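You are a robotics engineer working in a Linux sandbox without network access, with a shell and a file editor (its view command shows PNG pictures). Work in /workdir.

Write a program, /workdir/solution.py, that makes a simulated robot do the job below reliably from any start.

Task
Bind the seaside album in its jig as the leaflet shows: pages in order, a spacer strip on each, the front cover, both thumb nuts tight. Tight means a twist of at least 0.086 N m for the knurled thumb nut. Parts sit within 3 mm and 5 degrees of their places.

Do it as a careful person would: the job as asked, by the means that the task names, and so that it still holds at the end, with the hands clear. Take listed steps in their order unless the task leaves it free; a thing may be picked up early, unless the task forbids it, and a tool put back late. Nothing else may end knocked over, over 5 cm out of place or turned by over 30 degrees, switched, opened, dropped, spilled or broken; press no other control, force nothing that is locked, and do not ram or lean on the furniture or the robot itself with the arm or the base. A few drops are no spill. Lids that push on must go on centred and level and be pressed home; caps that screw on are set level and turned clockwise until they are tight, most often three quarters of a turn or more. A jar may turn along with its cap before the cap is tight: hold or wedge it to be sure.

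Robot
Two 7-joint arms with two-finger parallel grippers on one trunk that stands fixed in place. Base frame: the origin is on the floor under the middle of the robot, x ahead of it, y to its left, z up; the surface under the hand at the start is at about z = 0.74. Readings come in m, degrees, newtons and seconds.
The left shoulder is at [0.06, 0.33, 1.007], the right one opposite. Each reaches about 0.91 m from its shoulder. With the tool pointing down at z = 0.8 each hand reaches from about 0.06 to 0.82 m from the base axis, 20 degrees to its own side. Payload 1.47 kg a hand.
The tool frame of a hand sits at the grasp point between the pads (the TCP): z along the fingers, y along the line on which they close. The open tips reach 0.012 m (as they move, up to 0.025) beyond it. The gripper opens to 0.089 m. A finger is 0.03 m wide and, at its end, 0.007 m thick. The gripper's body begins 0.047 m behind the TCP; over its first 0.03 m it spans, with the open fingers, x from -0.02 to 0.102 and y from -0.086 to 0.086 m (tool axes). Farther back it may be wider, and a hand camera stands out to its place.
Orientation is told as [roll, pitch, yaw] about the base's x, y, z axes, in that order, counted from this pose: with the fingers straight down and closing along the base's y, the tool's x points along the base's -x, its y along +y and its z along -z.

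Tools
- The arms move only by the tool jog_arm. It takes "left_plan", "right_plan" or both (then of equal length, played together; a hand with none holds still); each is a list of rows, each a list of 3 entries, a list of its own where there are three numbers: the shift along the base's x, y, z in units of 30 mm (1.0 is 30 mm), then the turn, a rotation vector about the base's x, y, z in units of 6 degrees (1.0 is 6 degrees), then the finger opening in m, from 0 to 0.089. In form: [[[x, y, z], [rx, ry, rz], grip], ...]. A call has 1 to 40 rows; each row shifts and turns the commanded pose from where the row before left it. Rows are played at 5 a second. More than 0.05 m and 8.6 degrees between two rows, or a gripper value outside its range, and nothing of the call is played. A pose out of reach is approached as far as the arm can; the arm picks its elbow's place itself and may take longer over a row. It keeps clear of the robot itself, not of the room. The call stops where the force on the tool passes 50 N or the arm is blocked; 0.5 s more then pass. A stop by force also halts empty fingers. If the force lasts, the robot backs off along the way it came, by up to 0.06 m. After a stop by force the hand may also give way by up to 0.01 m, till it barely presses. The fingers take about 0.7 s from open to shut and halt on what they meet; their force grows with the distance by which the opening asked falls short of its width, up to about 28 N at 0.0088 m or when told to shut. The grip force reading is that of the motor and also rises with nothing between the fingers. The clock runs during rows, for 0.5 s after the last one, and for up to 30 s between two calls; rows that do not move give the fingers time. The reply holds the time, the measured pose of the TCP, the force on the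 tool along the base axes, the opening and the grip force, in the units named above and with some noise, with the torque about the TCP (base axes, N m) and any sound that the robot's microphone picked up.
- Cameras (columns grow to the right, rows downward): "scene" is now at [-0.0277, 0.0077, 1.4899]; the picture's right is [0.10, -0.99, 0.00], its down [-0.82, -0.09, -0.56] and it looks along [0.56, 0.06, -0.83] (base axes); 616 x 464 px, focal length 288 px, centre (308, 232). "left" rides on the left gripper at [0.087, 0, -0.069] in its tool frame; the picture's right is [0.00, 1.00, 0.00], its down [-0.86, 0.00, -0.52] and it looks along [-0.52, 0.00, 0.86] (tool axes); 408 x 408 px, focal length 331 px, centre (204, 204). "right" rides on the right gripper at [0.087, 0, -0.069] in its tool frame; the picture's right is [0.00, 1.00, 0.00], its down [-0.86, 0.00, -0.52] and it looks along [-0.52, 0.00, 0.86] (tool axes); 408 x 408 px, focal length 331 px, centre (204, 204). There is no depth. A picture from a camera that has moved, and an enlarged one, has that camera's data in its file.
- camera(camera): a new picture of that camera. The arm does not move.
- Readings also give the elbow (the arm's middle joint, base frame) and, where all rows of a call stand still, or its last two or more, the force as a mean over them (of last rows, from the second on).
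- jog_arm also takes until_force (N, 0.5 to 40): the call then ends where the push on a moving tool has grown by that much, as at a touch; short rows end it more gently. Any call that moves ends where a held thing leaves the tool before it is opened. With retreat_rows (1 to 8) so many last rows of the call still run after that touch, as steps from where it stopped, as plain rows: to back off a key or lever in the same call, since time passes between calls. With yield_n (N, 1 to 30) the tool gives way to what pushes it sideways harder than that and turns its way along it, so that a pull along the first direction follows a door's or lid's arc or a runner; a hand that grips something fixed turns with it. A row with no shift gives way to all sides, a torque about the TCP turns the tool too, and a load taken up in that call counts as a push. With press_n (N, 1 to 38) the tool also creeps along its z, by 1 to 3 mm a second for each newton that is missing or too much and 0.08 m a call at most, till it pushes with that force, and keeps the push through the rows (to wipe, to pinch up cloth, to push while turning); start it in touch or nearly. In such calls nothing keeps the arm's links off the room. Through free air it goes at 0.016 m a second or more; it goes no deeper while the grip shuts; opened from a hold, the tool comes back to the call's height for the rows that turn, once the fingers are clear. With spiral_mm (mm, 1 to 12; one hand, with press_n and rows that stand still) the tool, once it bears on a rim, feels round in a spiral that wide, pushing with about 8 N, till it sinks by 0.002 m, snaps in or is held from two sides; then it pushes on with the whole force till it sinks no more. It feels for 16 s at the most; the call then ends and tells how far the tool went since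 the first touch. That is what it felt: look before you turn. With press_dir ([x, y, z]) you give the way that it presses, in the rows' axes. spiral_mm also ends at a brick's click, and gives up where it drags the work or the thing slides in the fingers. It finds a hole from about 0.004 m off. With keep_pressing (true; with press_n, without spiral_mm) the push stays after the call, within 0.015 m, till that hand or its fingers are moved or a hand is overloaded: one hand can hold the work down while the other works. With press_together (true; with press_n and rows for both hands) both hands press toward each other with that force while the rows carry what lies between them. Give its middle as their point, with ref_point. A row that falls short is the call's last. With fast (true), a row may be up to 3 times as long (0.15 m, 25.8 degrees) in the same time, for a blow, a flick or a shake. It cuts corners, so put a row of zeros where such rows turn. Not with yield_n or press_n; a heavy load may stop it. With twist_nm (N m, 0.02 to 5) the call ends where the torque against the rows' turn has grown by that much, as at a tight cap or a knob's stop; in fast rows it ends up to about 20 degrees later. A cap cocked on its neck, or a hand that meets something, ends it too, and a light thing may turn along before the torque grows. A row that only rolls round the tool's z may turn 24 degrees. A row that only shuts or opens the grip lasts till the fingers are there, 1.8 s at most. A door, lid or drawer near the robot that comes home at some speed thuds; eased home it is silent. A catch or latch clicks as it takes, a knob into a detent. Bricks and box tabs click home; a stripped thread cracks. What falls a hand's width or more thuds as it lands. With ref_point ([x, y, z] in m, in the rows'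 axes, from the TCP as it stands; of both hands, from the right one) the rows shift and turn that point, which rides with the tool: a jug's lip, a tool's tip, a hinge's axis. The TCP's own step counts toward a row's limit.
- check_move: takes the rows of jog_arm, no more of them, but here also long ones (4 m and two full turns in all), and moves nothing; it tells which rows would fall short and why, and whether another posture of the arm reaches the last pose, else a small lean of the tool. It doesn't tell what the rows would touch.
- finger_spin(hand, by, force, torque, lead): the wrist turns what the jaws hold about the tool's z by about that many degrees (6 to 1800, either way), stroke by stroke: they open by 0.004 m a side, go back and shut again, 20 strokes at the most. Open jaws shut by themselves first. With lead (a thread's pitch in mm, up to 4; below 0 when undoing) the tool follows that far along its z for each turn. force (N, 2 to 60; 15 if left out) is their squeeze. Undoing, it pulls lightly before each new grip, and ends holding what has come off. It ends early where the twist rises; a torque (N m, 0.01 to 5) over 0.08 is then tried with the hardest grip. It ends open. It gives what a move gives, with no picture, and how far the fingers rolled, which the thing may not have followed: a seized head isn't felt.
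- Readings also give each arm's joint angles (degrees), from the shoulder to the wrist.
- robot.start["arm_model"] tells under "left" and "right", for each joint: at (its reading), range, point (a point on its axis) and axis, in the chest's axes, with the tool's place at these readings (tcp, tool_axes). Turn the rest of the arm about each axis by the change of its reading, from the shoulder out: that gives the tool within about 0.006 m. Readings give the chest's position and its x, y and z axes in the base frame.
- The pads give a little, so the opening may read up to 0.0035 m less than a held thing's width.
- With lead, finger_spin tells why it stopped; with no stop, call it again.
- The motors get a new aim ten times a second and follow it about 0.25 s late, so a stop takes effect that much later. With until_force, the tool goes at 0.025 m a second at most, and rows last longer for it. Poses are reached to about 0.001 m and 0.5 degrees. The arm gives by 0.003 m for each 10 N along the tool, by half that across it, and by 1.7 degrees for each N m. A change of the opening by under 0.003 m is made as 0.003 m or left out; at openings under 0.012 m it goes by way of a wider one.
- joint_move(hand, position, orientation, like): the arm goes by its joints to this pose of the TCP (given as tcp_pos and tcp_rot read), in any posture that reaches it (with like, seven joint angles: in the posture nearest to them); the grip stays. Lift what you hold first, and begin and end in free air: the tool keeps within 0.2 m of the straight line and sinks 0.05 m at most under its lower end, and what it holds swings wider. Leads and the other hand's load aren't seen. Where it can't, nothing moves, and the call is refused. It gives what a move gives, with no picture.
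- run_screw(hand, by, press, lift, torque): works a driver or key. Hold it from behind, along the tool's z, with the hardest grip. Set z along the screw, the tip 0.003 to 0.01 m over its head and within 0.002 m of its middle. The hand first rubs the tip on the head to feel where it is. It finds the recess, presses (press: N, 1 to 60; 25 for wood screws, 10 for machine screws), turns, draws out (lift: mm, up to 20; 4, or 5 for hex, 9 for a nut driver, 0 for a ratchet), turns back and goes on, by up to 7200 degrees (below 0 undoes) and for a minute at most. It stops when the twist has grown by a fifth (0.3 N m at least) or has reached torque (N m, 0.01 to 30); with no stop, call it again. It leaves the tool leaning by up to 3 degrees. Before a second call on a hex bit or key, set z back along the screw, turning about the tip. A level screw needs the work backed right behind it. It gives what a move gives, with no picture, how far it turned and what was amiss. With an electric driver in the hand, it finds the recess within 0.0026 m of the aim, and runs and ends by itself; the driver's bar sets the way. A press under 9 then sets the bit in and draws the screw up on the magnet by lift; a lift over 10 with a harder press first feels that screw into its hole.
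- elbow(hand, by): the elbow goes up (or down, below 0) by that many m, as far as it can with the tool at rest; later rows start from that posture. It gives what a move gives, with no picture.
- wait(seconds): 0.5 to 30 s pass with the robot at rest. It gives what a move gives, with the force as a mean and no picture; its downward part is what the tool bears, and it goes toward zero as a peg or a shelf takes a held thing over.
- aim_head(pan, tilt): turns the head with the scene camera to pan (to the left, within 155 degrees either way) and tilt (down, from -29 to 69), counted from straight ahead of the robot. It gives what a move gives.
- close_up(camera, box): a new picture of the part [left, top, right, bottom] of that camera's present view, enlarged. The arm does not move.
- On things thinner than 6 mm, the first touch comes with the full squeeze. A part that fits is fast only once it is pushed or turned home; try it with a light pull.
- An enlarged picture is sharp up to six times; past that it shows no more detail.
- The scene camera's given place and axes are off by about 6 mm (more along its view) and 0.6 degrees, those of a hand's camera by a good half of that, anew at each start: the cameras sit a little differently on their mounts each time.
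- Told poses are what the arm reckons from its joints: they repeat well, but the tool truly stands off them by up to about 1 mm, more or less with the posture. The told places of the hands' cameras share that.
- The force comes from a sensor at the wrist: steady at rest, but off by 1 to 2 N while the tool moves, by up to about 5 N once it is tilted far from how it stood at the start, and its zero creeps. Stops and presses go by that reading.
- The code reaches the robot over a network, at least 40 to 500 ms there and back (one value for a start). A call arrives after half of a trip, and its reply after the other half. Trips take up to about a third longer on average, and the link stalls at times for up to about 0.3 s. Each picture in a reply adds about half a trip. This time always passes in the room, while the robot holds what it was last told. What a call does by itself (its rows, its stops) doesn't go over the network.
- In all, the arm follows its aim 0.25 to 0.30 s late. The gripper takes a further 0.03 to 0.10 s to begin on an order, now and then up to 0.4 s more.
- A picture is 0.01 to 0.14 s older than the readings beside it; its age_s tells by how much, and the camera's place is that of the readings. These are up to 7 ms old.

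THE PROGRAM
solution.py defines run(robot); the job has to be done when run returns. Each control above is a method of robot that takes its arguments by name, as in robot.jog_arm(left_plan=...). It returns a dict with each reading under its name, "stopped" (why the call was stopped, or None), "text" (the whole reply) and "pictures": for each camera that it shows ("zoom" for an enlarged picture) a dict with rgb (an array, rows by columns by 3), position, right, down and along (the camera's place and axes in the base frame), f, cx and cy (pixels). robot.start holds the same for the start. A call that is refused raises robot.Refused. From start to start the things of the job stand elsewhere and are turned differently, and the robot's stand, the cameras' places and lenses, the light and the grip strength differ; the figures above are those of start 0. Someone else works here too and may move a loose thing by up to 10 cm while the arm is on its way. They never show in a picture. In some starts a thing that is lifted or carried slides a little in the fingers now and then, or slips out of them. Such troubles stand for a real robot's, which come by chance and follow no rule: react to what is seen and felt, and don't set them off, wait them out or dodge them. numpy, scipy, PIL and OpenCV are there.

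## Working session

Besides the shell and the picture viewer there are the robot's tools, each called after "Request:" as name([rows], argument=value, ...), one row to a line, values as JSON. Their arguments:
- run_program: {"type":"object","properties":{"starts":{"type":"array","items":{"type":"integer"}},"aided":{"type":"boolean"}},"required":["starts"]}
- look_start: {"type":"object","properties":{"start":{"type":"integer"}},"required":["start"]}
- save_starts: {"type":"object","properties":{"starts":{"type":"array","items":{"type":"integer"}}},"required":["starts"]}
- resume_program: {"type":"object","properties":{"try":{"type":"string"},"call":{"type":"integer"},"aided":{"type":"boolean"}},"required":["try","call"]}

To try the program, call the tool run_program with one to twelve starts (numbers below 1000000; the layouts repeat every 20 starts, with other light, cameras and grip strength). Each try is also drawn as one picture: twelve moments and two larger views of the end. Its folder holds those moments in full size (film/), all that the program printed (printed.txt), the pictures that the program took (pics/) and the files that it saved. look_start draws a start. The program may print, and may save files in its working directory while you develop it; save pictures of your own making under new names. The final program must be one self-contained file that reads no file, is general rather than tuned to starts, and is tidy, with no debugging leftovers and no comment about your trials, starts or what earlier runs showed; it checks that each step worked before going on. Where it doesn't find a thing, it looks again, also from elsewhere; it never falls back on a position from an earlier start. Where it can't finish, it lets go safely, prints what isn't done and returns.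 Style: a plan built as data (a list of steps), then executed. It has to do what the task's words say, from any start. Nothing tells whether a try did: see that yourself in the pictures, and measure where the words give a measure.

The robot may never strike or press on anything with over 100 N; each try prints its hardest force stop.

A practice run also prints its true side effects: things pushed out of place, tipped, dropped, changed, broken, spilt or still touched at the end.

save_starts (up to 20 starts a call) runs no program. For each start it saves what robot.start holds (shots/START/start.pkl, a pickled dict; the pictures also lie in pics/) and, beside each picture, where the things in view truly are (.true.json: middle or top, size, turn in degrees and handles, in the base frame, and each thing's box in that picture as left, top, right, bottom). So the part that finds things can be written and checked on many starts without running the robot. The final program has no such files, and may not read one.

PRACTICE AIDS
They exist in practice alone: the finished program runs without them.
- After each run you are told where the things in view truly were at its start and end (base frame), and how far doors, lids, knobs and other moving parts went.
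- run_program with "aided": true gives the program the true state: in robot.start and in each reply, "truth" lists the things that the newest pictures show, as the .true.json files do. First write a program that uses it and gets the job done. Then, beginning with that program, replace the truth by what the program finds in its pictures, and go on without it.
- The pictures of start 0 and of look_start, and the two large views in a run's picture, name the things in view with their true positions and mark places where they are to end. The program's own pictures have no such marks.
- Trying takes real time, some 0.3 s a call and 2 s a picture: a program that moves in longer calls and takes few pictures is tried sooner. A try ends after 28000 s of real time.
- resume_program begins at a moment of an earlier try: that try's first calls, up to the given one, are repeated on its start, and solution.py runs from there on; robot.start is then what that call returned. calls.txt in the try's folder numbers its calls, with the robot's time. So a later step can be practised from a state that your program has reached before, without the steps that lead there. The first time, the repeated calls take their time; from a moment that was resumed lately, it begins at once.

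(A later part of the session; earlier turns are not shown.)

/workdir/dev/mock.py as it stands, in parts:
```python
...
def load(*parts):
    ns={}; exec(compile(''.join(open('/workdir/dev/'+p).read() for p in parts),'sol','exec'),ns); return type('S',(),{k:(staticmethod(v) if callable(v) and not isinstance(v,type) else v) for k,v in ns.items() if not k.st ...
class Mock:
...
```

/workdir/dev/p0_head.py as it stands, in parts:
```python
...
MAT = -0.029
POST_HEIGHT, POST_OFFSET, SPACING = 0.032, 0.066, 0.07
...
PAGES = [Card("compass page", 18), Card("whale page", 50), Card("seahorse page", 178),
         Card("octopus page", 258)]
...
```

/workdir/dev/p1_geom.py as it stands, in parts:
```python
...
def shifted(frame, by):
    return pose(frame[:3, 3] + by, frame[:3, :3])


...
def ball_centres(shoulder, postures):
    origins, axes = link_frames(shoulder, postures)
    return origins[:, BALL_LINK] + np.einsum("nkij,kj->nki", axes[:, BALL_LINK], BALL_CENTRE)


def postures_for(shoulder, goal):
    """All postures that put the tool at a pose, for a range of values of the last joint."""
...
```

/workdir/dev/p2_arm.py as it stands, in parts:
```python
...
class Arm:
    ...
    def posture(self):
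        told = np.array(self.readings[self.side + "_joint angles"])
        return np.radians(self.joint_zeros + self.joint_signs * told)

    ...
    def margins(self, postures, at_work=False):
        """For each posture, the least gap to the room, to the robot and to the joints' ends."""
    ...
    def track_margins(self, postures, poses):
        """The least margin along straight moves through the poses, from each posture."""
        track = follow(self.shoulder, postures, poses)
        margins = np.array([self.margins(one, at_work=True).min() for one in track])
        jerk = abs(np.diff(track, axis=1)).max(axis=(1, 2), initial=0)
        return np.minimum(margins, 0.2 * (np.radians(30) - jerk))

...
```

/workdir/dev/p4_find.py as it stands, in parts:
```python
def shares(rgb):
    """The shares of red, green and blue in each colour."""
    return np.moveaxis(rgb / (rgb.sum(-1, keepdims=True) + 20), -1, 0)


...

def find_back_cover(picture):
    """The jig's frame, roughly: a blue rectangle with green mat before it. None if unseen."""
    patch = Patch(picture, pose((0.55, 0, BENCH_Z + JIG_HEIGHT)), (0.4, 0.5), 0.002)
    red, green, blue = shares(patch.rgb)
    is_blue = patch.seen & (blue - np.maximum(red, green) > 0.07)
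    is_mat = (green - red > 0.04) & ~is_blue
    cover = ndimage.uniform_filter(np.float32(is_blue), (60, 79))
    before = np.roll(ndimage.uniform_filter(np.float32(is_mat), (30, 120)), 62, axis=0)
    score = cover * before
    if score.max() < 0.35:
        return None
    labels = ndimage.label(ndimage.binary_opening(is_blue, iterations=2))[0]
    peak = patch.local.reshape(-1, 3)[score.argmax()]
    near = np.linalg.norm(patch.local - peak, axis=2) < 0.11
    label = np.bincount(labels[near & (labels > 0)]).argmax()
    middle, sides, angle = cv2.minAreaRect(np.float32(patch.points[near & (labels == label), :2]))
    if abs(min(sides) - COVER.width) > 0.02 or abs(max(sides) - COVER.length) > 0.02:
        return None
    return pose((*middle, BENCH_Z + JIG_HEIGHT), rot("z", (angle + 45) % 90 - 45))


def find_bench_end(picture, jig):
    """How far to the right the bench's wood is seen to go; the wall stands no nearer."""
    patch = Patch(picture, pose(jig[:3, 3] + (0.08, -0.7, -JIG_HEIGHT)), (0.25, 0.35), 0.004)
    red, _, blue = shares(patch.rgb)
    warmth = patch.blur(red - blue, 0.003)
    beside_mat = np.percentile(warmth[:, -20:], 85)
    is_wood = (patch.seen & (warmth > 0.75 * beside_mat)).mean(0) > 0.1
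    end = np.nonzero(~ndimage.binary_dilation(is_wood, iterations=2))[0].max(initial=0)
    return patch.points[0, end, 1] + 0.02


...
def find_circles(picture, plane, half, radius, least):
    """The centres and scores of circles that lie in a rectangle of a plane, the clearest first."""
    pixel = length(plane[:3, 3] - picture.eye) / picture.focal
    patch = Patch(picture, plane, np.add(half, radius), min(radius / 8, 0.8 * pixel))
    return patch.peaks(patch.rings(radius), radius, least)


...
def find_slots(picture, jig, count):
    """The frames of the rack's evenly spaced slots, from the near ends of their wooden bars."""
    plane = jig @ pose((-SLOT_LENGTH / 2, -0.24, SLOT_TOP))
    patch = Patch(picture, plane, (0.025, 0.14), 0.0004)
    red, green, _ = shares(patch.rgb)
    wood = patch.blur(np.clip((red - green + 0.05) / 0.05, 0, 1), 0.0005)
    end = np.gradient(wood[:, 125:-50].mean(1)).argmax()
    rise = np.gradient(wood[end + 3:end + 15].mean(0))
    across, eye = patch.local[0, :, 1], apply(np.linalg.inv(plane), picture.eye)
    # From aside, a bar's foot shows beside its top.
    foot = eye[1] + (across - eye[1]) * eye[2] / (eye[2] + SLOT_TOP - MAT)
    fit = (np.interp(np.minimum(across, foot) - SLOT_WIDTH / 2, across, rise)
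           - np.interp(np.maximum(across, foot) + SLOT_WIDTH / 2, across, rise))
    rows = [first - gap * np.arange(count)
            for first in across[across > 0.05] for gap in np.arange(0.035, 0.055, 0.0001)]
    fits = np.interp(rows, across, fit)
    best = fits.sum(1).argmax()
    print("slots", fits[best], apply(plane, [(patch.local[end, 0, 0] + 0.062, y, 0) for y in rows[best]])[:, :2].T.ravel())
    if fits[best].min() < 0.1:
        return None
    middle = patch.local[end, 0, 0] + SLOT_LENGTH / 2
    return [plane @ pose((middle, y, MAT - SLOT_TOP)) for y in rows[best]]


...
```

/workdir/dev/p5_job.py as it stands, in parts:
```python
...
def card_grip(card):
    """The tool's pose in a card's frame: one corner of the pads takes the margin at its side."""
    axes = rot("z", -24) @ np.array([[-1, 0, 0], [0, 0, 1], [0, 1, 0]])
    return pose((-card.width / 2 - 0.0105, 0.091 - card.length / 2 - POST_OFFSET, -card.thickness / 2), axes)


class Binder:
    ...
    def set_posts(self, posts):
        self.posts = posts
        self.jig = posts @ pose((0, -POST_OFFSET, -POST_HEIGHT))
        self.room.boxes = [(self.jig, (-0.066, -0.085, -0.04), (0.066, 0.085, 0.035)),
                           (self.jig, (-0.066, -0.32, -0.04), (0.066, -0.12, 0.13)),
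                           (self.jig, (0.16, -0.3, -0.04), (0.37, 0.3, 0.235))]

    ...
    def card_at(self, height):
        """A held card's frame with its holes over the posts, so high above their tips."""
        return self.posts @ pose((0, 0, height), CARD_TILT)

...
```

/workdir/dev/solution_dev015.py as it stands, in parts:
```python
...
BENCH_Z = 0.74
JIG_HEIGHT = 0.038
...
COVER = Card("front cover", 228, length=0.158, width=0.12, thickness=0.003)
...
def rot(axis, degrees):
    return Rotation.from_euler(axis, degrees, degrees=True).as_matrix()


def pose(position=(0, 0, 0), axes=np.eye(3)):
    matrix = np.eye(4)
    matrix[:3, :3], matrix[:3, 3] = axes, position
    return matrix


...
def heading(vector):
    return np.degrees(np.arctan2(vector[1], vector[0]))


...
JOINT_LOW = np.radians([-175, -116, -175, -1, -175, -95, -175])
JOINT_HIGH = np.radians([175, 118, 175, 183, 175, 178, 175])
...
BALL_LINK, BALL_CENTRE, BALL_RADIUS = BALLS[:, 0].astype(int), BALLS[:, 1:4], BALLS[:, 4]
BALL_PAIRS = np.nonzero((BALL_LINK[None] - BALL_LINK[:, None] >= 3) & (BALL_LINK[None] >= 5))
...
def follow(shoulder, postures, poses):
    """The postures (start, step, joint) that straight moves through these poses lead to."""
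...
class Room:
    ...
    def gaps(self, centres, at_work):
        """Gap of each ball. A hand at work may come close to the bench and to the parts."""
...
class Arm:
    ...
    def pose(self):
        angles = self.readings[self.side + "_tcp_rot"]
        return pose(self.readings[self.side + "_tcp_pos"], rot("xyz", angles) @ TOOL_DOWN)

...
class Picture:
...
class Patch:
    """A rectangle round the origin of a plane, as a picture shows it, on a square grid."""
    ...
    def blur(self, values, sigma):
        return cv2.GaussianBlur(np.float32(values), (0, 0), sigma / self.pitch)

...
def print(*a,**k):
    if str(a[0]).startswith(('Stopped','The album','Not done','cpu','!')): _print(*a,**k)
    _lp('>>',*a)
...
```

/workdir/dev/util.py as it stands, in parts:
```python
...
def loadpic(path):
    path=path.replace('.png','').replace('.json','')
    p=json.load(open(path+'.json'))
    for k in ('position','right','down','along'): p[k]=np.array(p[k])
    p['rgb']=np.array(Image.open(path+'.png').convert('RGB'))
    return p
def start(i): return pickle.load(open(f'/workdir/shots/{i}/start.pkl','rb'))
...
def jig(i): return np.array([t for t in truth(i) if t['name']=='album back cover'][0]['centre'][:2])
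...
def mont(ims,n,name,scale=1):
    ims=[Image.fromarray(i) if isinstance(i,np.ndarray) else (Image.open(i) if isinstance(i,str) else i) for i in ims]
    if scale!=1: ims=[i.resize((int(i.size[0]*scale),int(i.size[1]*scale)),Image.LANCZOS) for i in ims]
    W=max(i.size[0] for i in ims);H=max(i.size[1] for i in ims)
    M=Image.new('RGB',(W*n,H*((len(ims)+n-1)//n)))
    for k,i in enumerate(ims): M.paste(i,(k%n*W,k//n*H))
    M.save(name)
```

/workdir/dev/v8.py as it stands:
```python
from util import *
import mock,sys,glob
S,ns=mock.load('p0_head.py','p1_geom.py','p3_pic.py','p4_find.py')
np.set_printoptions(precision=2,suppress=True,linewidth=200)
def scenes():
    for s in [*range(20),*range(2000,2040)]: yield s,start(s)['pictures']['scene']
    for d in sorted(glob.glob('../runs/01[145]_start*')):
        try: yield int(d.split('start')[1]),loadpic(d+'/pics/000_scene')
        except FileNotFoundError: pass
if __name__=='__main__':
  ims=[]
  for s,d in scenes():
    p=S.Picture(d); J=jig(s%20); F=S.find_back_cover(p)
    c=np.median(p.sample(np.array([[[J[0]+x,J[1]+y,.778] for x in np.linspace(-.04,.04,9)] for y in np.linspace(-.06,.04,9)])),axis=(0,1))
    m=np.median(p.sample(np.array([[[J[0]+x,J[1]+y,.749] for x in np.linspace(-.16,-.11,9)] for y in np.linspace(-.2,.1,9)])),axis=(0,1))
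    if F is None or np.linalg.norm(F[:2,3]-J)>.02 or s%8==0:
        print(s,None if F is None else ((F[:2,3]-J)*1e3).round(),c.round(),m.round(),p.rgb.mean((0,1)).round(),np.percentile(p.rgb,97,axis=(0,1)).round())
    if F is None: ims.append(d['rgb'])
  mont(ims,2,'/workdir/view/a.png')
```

View /workdir/view/a.png

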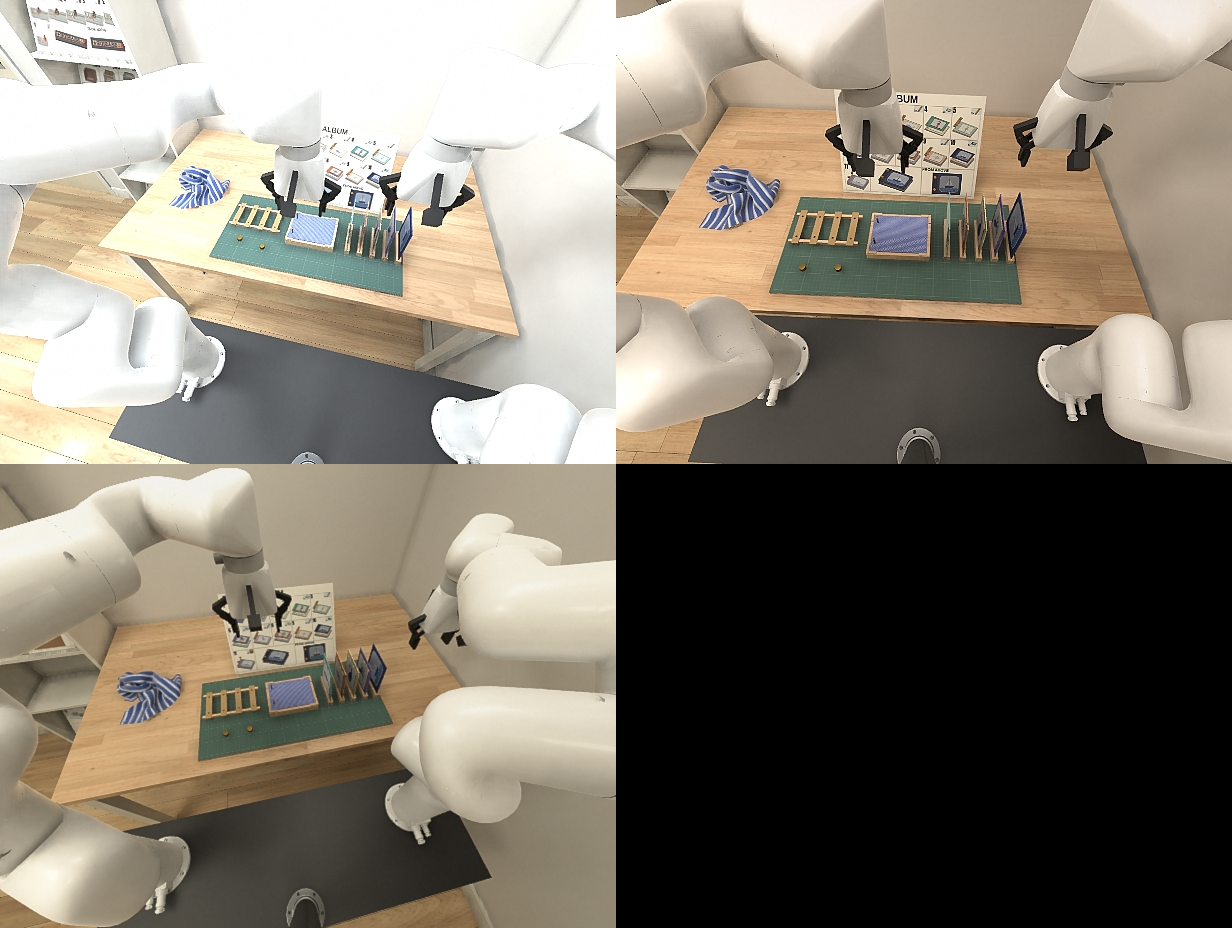

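```bash
cd /workdir/dev; python - <<'E'
s=open('p4_find.py').read()
a=s.index('def find_back_cover'); b=s.index('def find_bench_end')
s=s[:a]+'''def find_back_cover(picture):
    """The jig's frame, roughly: a blue rectangle with green mat before it. None if unseen."""
    patch = Patch(picture, pose((0.55, 0, BENCH_Z + JIG_HEIGHT)), (0.4, 0.5), 0.002)
    red, green, blue = shares(patch.rgb * 150 / picture.rgb.mean((0, 1)))
    for least in (0.08, 0.06, 0.04):
        is_blue = patch.seen & (blue - np.maximum(red, green) > least)
        is_mat = (green - red > 0.04) & ~is_blue
        cover = ndimage.uniform_filter(np.float32(is_blue), (60, 79))
        before = np.roll(ndimage.uniform_filter(np.float32(is_mat), (30, 120)), 62, axis=0)
        score = cover * before
        if score.max() < 0.5:
            continue
        labels = ndimage.label(ndimage.binary_opening(is_blue, iterations=2))[0]
        peak = patch.local.reshape(-1, 3)[score.argmax()]
        near = np.linalg.norm(patch.local - peak, axis=2) < 0.11
        blob = near & (labels == np.bincount(labels[near & (labels > 0)]).argmax())
        middle, sides, angle = cv2.minAreaRect(np.float32(patch.points[blob, :2]))
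        if np.allclose(sorted(sides), (COVER.width, COVER.length), atol=0.02):
            return pose((*middle, BENCH_Z + JIG_HEIGHT), rot("z", (angle + 45) % 90 - 45))
    return None


'''+s[b:]
open('p4_find.py','w').write(s)
E
cat > v9.py <<'E'
from v8 import *
out=[]
for s,d in scenes():
    p=S.Picture(d); J=jig(s%20); F=S.find_back_cover(p)
    if F is None: print(s,None); continue
    out.append((s,*((F[:2,3]-J)*1e3),S.heading(F[:3,0]),(S.find_bench_end(p,F)-J[1])*1e3))
out=np.array(out); print(len(out),out.min(0),out.max(0),out.std(0)); print(out[:,4].round())
E
python v9.py; tail -22 ../runs/015_start1006/log.txt | cut -c1-250; cat t3.py | head -60
```

```text
81 [   0.    -20.    -16.     -1.25 -682.  ] [2039.     20.     14.22    2.29 -634.  ] [910.33   8.56   6.27   0.44  10.06]
[-654. -655. -660. -654. -644. -655. -653. -655. -641. -657. -662. -643. -645. -661. -645. -643. -659. -646. -640. -645. -639. -650. -663. -660. -647. -671. -647. -665. -637. -659. -649. -651. -642.
 -645. -651. -654. -661. -639. -649. -655. -660. -660. -647. -638. -644. -657. -649. -648. -651. -675. -671. -669. -656. -634. -657. -634. -664. -660. -646. -636. -651. -655. -653. -645. -644. -675.
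 -647. -661. -661. -648. -653. -650. -657. -666. -662. -682. -678. -651. -657. -654. -659.]
64 close_up left [95, 167, 312, 384]
>> strip [-0.0001 -0.0004  0.    ] [0.0013 0.0004 0.2393] 0.06980007176504731 [-0.1046  0.2547 18.4466]
65 jog_a l t=112.8 p=[0.4016, 0.1465, 0.8344] r=[0.0, -0.4, -179.6] F=[0.1, 0.1, 0.3] T=[-0.01, 0.01, 0.0] w=0.02 g=15.9 q=[-80, 46, 74, 65, 129, -62, -162]   
66 jog_a l t=116.2 p=[0.4021, 0.1466, 0.8233] r=[0.0, -0.4, -179.6] F=[-0.6, 0.3, 0.7] T=[-0.02, -0.06, 0.01] w=0.02 g=16.2 q=[-79, 46, 73, 64, 128, -61, -161] {'until_force': 3} STOP stopped in row 14 (left hand): touch 
>> strip down True 0.02200111890972487
67 jog_a l t=118.1 p=[0.4014, 0.146, 0.846] r=[-0.5, -0.4, 179.9] F=[0.0, 0.0, 0.0] T=[-0.01, 0.0, -0.01] w=0.02 g=16.1 q=[-81, 45, 75, 66, 130, -63, -162]   
68 close_up left [96, 167, 312, 383]
>> strip [-0.0001  0.0003  0.    ] [-0.0001  0.0002 -0.0319] 0.06970623190370036 [-0.2413 -0.0574 18.4476]
69 jog_a l t=119.9 p=[0.4018, 0.1452, 0.8346] r=[-0.5, -0.4, 179.9] F=[-0.1, 0.1, -0.1] T=[-0.01, -0.02, -0.01] w=0.02 g=16.3 q=[-80, 46, 74, 65, 129, -62, -162]   
70 jog_a l t=127.0 p=[0.4021, 0.1455, 0.8053] r=[-0.5, -0.4, 179.9] F=[0.0, 0.2, 0.9] T=[-0.01, 0.01, 0.0] w=0.02 g=16.3 q=[-78, 48, 71, 64, 126, -59, -160] {'until_force': 3} STOP stopped in row 32 (left hand): touch 
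>> strip down True 0.004002254717208473
71 jog_a l t=128.1 p=[0.4023, 0.1451, 0.8064] r=[-0.5, -0.4, 179.8] F=[-0.1, 0.2, 0.5] T=[-0.03, -0.01, 0.0] w=0.02 g=16.1 q=[-78, 48, 71, 64, 126, -59, -160]   
72 jog_a l t=129.5 p=[0.4023, 0.1451, 0.8063] r=[-0.5, -0.4, 179.8] F=[0.1, 0.0, 0.2] T=[-0.01, 0.02, 0.0] w=0.0259 g=0.0 q=[-78, 48, 71, 64, 126, -59, -160]   
73 jog_a l t=131.0 p=[0.4019, 0.1457, 0.8771] r=[-0.4, -0.2, 179.9] F=[0.1, 0.1, 0.1] T=[-0.02, 0.01, 0.0] w=0.0259 g=0.0 q=[-83, 44, 79, 68, 132, -67, -164]   
74 jog_a l t=132.7 p=[0.4019, 0.1457, 0.8769] r=[-0.4, -0.3, 179.9] F=[0.1, 0.2, 0.1] T=[-0.02, 0.0, 0.0] w=0.0877 g=0.0 q=[-83, 44, 79, 68, 132, -67, -164]   
>> == page 2
75 jog_a l t=136.0 p=[0.4001, 0.2104, 0.8741] r=[0.2, 35.3, 90.4] F=[-0.6, 0.2, -0.7] T=[-0.07, -0.07, 0.05] w=0.0877 g=0.0 q=[-37, 24, 52, 51, 119, -66, -34]   
76 close_up left [110, 71, 290, 251]
>> posts [-0.0083 -0.4181 -0.0072 -0.4569]
>> Stopped at page 2: the right arm finds no free way to [ 0.316 -0.055  0.946].
>> Not done: page 2, spacer strip 2, page 3, spacer strip 3, page 4, spacer strip 4, the front cover, the far nut, the near nut, clearing the hands
>> cpu 3.3
from mock import *
S,ns=load('p0_head.py','p1_geom.py','p2_arm.py','p3_pic.py','e5.py'); globals().update({k:v for k,v in ns.items() if k[0]!='_'})
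ims=[]
for i in range(20):
    J=util.jig(i); L,R,B=setup(Mock(S,i),J)
    C=ball_centres(R.shoulder,R.posture[None])[0]
    print(i,J,'wall',round(J[1]-.67,3),'extent',(C[:,1]-BALL_RADIUS).min().round(3),L.pose[:3,3]-[*J,0],R.pose[:3,3]-[*J,0],util.start(i)['head pan, tilt'])
    ims.append(util.ortho(util.start(i)['pictures']['scene'],.75,J[0]-.3,J[0]+.3,J[1]-.8,J[1]+.5,.003))
util.mont(ims,4,'/workdir/view/a.png')
```

```bash
cd /workdir/dev; grep -E "^[0-9]+ (joint|jog_a) r" ../runs/015_start1006/log.txt | cut -c1-200 | sed -E 's/F=.*w=/w=/' ; grep -E ">> (slots|cards|calib)" ../runs/015_start1006/log.txt; cat > t4.py <<'E'
from mock import *
import time
S,ns=load('p0_head.py','p1_geom.py','p2_arm.py','p3_pic.py','p4_find.py','p5_job.py'); globals().update({k:v for k,v in ns.items() if k[0]!='_'})
np.set_printoptions(precision=3,suppress=True,linewidth=200)
import json
m=Mock(S,6); st=json.load(open('../runs/015_start1006/p076.json'))['state']; m.start.update(st); m.st.update(st)
b=Binder(m); b.set_posts(pose((.4,.146,.81))); b.room.wall_y=.08-.65
R=b.right; card=PAGES[2]; hold=card_grip(card)
standing = pose((0, card.thickness / 2, card.length / 2 - POST_OFFSET), rot("x", -90))
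grasp = b.jig@pose((0,-.134,MAT)) @ standing @ hold
before, lifted = grasp @ pose((0, 0, -0.04)), shifted(grasp, (0, 0, 0.18))
high = b.card_at(0.115) @ pose((0, -0.01, 0))
carry = [lifted, high @ hold, b.card_at(0.04) @ hold, b.card_at(0.016) @ hold]
onward=[before, grasp, *carry, shifted(b.card_at(-.008) @ hold, (-.04,0,0))]
goal=shifted(before,(0,0,.1)); print(goal[:3,3], np.degrees(R.posture))
P=postures_for(R.shoulder,goal); mg=R.margins(P,True); print(len(P),(mg>.005).sum(),mg.max())
tm=R.track_margins(P[mg>.005],onward); print(np.sort(tm)[::-1][:10])
C=ball_centres(b.left.shoulder,b.left.posture[None])[0]; print(C[[9,10,11,12,15,16,20,23,24]])
E
python t4.py
```

```text
1 joint r t=2.4 p=[0.5837, -0.3397, 1.2619] r=[18.4, -78.2, -27.0] w=0.0887 g=0.1 q=[18, -27, -21, 54, -93, 9, -90] dq=1   
2 joint r t=4.6 p=[0.3487, -0.3925, 1.0482] r=[0.2, -24.0, 0.1] w=0.0887 g=0.1 q=[-31, -26, 6, 52, -165, -57, -31] dq=1   
31 joint r t=52.9 p=[0.4176, -0.1037, 1.2646] r=[83.1, 14.5, -36.4] w=0.0887 g=0.0 q=[3, -24, -5, 49, -89, -56, 0] dq=0   
32 joint r t=55.2 p=[0.4761, -0.157, 1.4402] r=[-150.6, 51.2, 66.4] w=0.0887 g=0.0 q=[36, -22, -16, 47, -14, -55, 30] dq=0   
33 joint r t=57.6 p=[0.5441, -0.2237, 1.2366] r=[-87.0, -27.4, 86.3] w=0.0887 g=0.0 q=[65, -20, -24, 44, 62, -53, 61] dq=4   
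34 joint r t=59.9 p=[0.316, -0.1423, 0.9464] r=[-0.1, -24.2, 0.2] w=0.0887 g=0.2 q=[103, -18, -39, 41, 137, -53, 91] dq=1   
35 jog_a r t=61.6 p=[0.3162, -0.1424, 0.9466] r=[-0.1, -24.1, 0.2] w=0.0176 g=0.0 q=[103, -18, -39, 41, 137, -53, 90]   
36 jog_a r t=63.3 p=[0.3163, -0.1432, 0.8456] r=[-0.1, -24.1, 0.2] w=0.0176 g=0.0 q=[100, -4, -38, 32, 132, -32, 103]   
37 jog_a r t=65.8 p=[0.3326, -0.1419, 0.8099] r=[-0.1, -24.1, 0.2] w=0.0176 g=0.1 q=[98, 6, -38, 32, 130, -22, 106] {'until_force': 4}  
38 jog_a r t=67.3 p=[0.3322, -0.142, 0.81] r=[0.0, -23.7, 0.1] w=0.002 g=24.2 q=[96, 6, -38, 33, 132, -23, 103]   
39 jog_a r t=69.6 p=[0.332, -0.1428, 0.8401] r=[0.0, -23.7, 0.1] w=0.002 g=24.3 q=[95, 0, -37, 35, 135, -29, 96] {'until_force': 15}  
40 jog_a r t=74.7 p=[0.3351, 0.0959, 0.8369] r=[78.1, -5.0, -23.2] w=0.002 g=24.4 q=[55, 15, -3, 29, 164, 65, 89]   
42 jog_a r t=76.2 p=[0.334, 0.0965, 0.8301] r=[78.0, -5.0, -23.1] w=0.002 g=24.0 q=[55, 17, -3, 29, 165, 66, 89]   
44 jog_a r t=77.8 p=[0.3338, 0.0957, 0.8264] r=[78.0, -5.0, -23.2] w=0.002 g=24.2 q=[54, 17, -3, 29, 165, 67, 89]   
45 jog_a r t=81.3 p=[0.3336, 0.0957, 0.814] r=[78.0, -5.0, -23.1] w=0.002 g=23.8 q=[54, 20, -3, 30, 165, 69, 88] {'until_force': 3}  
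47 jog_a r t=83.0 p=[0.3336, 0.0957, 0.8139] r=[78.0, -5.0, -23.1] w=0.0148 g=0.1 q=[54, 20, -3, 30, 165, 69, 88]   
48 jog_a r t=86.0 p=[0.2941, 0.096, 0.8138] r=[78.0, -5.0, -23.1] w=0.0148 g=0.1 q=[56, 18, 1, 26, 171, 71, 86]   
49 jog_a r t=89.7 p=[0.3327, -0.1434, 0.9901] r=[0.2, -23.5, 0.0] w=0.0148 g=0.1 q=[88, -16, -30, 50, 146, -56, 75]   
>> calibration 5 [-0.2315 -0.6685  4.4005  0.1342  0.1392 -0.048  -0.0739 -1.6398  0.0354] 0.19863991782296045
>> slots [0.4553 0.4693 0.3417 0.4389 0.3481] [ 0.3999  0.4     0.4001  0.4002  0.4003 -0.0544 -0.0985 -0.1426 -0.1867 -0.2308]
>> cards [176.569   21.0958  45.7323 251.9603 228.3395] [0.395  0.5335 0.2647 0.3608 0.5423] [1 2 0 3 4]
[ 0.316 -0.054  0.947] [ 87.7 -16.3 -29.6  50.2 146.  -56.   75.4]
117 109 0.1154671255203375
[-0.004 -0.006 -0.006 -0.008 -0.012 -0.012 -0.015 -0.016 -0.016 -0.018]
[[0.136 0.273 1.22 ]
 [0.17  0.263 1.271]
 [0.204 0.274 1.261]
 [0.219 0.209 1.239]
 [0.345 0.331 1.188]
 [0.371 0.351 1.147]
 [0.459 0.396 1.045]
 [0.4   0.318 1.026]
 [0.4   0.285 0.98 ]]
```

```bash
cd /workdir/dev; cat >> t4.py <<'E'
def parts(arm,postures):
    centres = ball_centres(arm.shoulder, postures); first, second = BALL_PAIRS
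    own = np.linalg.norm(centres[:, first] - centres[:, second], axis=2)-BALL_RADIUS[first] - BALL_RADIUS[second]
    theirs = ball_centres(arm.other.shoulder, arm.other.posture[None])[0]
    o=np.linalg.norm(centres[:,:,None]-theirs,axis=3)-BALL_RADIUS[:,None]-BALL_RADIUS
    ends = 0.4 * np.minimum(postures - JOINT_LOW, JOINT_HIGH - postures); g=arm.room.gaps(centres,True)
    return {k:(round(v.min(),3),tuple(int(a) for a in np.unravel_index(v.argmin(),v.shape))) for k,v in dict(own=own,other=o,ends=ends,room=g).items()}
Q=P[mg>.005]
for i in np.argsort(-tm)[:6]:
    tr=follow(R.shoulder,Q[i:i+1],onward)[0]; print(np.degrees(Q[i]).round(),parts(R,tr),np.degrees(abs(np.diff(tr,axis=0)).max()).round(),len(tr))
E
python t4.py | tail -6
```

```text
[ 75. -27. -18.  31. -38.  50. -98.] {'own': (np.float64(0.067), (39, 234)), 'other': (np.float64(0.059), (35, 32, 32)), 'ends': (np.float64(-0.004), (39, 5)), 'room': (np.float64(0.002), (39, 19))} 17.0 40
[ -45.  -48.   73.   56. -138.  -56.   10.] {'own': (np.float64(0.038), (28, 108)), 'other': (np.float64(0.059), (35, 32, 32)), 'ends': (np.float64(0.042), (39, 5)), 'room': (np.float64(-0.006), (39, 19))} 25.0 40
[ -44.  -45.   74.   57. -142.  -53.   14.] {'own': (np.float64(0.057), (28, 108)), 'other': (np.float64(0.059), (35, 32, 32)), 'ends': (np.float64(0.029), (39, 5)), 'room': (np.float64(-0.006), (39, 19))} 29.0 40
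[ -47.  -52.   71.   55. -134.  -58.    6.] {'own': (np.float64(0.023), (28, 108)), 'other': (np.float64(0.059), (35, 32, 32)), 'ends': (np.float64(0.054), (39, 5)), 'room': (np.float64(-0.004), (39, 19))} 32.0 40
[-107.   -1.  171.   58.  151.  -50.   82.] {'own': (np.float64(0.088), (32, 108)), 'other': (np.float64(0.059), (35, 32, 32)), 'ends': (np.float64(-0.012), (39, 4)), 'room': (np.float64(0.037), (36, 23))} 11.0 40
[ 73.   1.  -9.  58. 151. -50.  82.] {'own': (np.float64(0.12), (39, 126)), 'other': (np.float64(0.059), (35, 32, 32)), 'ends': (np.float64(-0.012), (39, 4)), 'room': (np.float64(0.037), (36, 23))} 11.0 40
```

```bash
cd /workdir/dev; python - <<'E'
import re,util
ims=[]
for d in ['015_start1007','015_start1003']:
    L=open(f'../runs/{d}/log.txt').read().split('\n')
    n=[int(L[i-1].split()[0]) for i,l in enumerate(L) if l.startswith('>> posts')]
    print(n)
    ims+=[f'../runs/{d}/p{k:03d}.png' for k in (n[1:] if d.endswith('7') else n[2:5])]
ims+=['../runs/015_start1007/p214.png','../runs/015_start1007/p251.png','../runs/015_start1003/p255.png']
util.mont(ims,5,'/workdir/view/a.png',.75)
E
```

```text
[29, 48, 67, 85, 104, 122, 141, 159, 182, 200]
[29, 48, 71, 89, 108, 126, 145, 163, 182, 200]
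```

View /workdir/view/a.png

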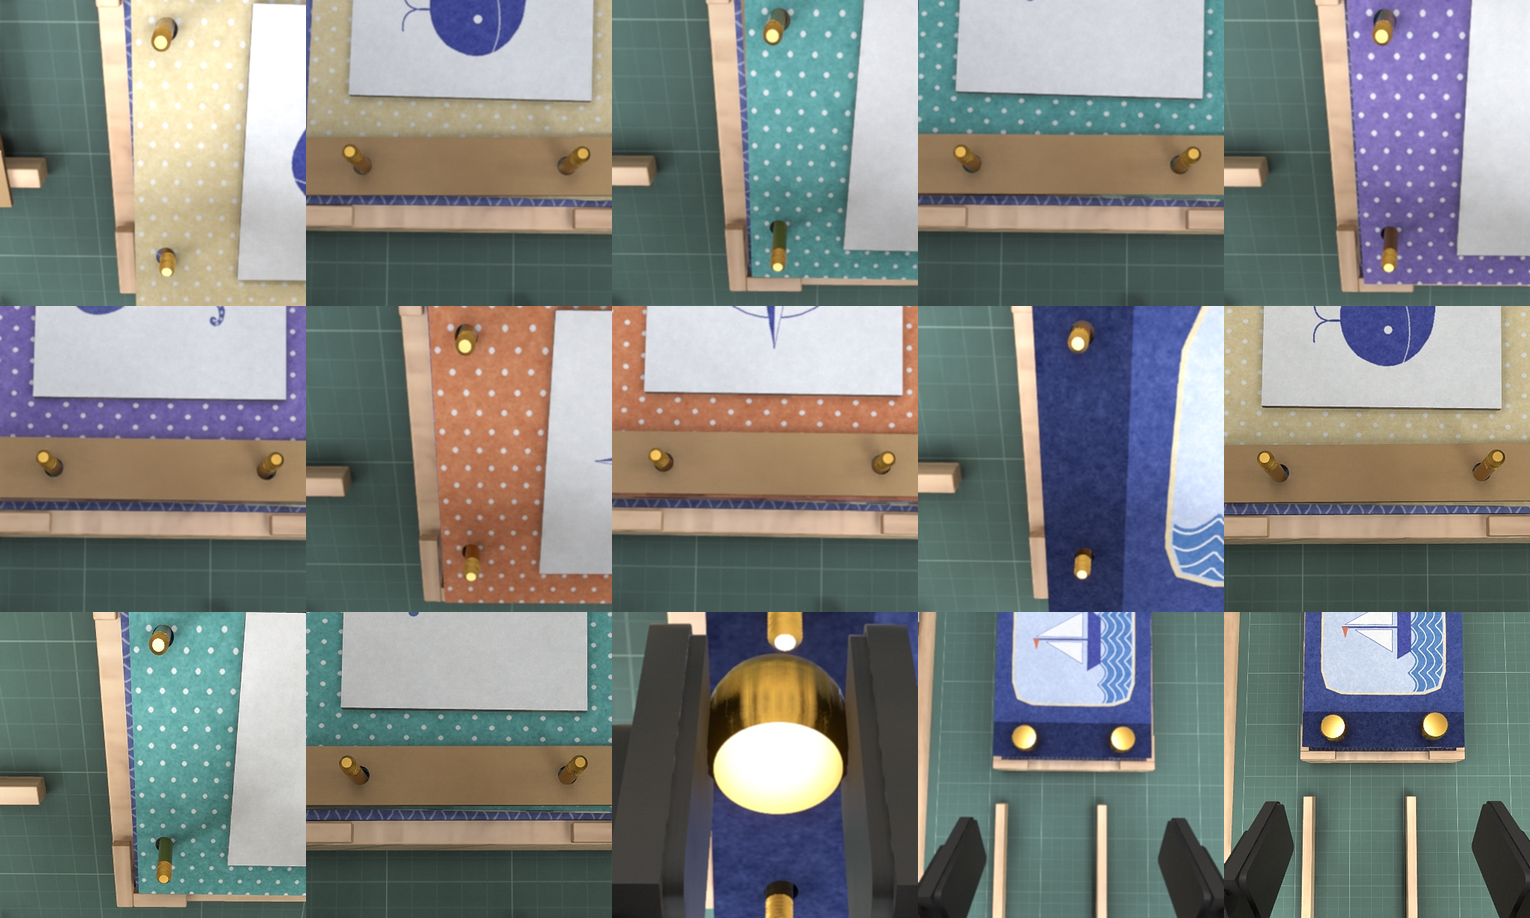

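```bash
cd /workdir/dev; cat v6.py | head -20; python - <<'E'
s=open('p4_find.py').read()
s=s.replace("min(radius / 8, 0.8 * pixel))","np.clip(0.8 * pixel, radius / 25, radius / 8))")
s=s.replace('''    patch = Patch(picture, plane, np.add(half, radius), np.clip(0.8 * pixel, radius / 25, radius / 8))
''','''    pitch = np.clip(0.8 * pixel, radius / 25, radius / 8)
    patch = Patch(picture, plane, np.add(half, radius), pitch)
''')
s=s.replace('''    wood = patch.blur(np.clip((red - green + 0.05) / 0.05, 0, 1), 0.0005)
''','''    redness = patch.blur(red - green, 0.0004)
    wood = np.clip((redness - np.median(redness[:25]) - 0.03) / 0.05, 0, 1)
''')
open('p4_find.py','w').write(s)
E
cat > v10.py <<'E'
from v8 import *
import re
def cal(d):
    L=open(d+'/log.txt').read()
    m=re.search(r'calibration \d \[([^\]]*)\]',L); v=np.array(m.group(1).split(),float)
    return S.pose(v[:3]/1e3,S.Rotation.from_rotvec(v[3:6],degrees=True).as_matrix()),L.split('\n')
def before(L,tag): 
    out=[]
    for i,l in enumerate(L):
        if l.startswith(tag):
            j=i-1
            while not L[j][0].isdigit(): j-=1
            out.append(int(L[j].split()[0]))
    return out
D=sorted(glob.glob('../runs/01[45]_start*'))
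if __name__=='__main__':
  off=[]
  for s,d in scenes():
    p=S.Picture(d); F=S.find_back_cover(p); off.append((S.find_bench_end(p,F)-F[1,3])*1e3)
  print('wall',np.min(off),np.max(off),np.std(off))
  ns['print']=lambda *a: print(a[1],a[2][[0,5,9]]*1e3 if a[0]=='slots' else '',end=' ')
  for d in D:
    try: C,L=cal(d)
    except Exception: continue
    J=jig(int(d.split('start')[1])%20); n=before(L,'>> slots')[0]
    print(d[8:],J,end=' '); sl=S.find_slots(S.Picture(loadpic(f'{d}/p{n:03d}'),C),S.pose((*J,.778)),5); print()
E
python v10.py
```

```text
from util import *
import mock,sys,glob,re
S,ns=mock.load('p0_head.py','p1_geom.py','p3_pic.py','p4_find.py')
from scipy.spatial.transform import Rotation
np.set_printoptions(precision=4,suppress=True,linewidth=200)
def cal(d):
    t=open(d+'/log.txt').read(); v=np.array(re.search(r'calibration \d \[([^\]]*)\]',t).group(1).split(),float)
    return S.pose(v[:3]/1000,Rotation.from_rotvec(v[3:6],degrees=True).as_matrix()),t
if __name__=='__main__':
  ims=[]
  for s in (1000,1010,1001):
    d=f'/workdir/runs/014_start{s}'; C,t=cal(d); n=int(re.search(r'(\d+) close_up[^\n]*\n>> slots',t).group(1))
    p=S.Picture(loadpic(f'{d}/p{n:03d}'),C); J=jig(s%20)
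    pt=S.Patch(p,S.pose((J[0]-.065,J[1]-.23,.77)),(.02,.11),.00015)
    im=pt.rgb.astype(np.uint8).copy(); im[im.shape[0]//2,::4]=(255,0,0)
    for k in range(5): im[::4,int((-.134-.044*k+.34)/.00015)]=(255,0,0)
    ims.append(im)
  mont(ims,1,'/workdir/view/a.png')
wall -673.9999999999999 -637.9999999999999 7.383665655927178
014_start1000 [0.45 0.08] [0.72 0.53 0.35 0.68 0.45] [ 449.   -55.2 -231.6] 
014_start1001 [ 0.4  -0.02] [0.54 0.59 0.33 0.57 0.39] [ 398.6 -154.4 -330.4] 
014_start1010 [0.65 0.03] [0.59 0.52 0.35 0.53 0.25] [ 650.6 -103.2 -280.4] 
015_start1002 [ 0.5  -0.02] [0.53 0.68 0.32 0.55 0.51] [ 497.8 -154.  -330. ] 
015_start1003 [ 0.4  -0.02] [0.73 0.6  0.23 0.67 0.49] [ 397.8 -154.8 -331.2] 
015_start1006 [0.4  0.08] [0.75 0.62 0.34 0.63 0.34] [ 400.2  -54.8 -231.2] 
015_start1007 [0.4  0.03] [0.5  0.52 0.19 0.26 0.34] [ 399.  -104.8 -280.4] 
015_start1011 [0.55 0.13] [0.54 0.33 0.23 0.27 0.33] [ 548.6   -2.4 -177.6] 
015_start1014 [0.5  0.03] [0.76 0.63 0.48 0.5  0.23] [ 499.  -105.6 -281.6] 
015_start1015 [0.65 0.03] [0.67 0.51 0.31 0.63 0.29] [ 648.2 -105.6 -282.8] 
```

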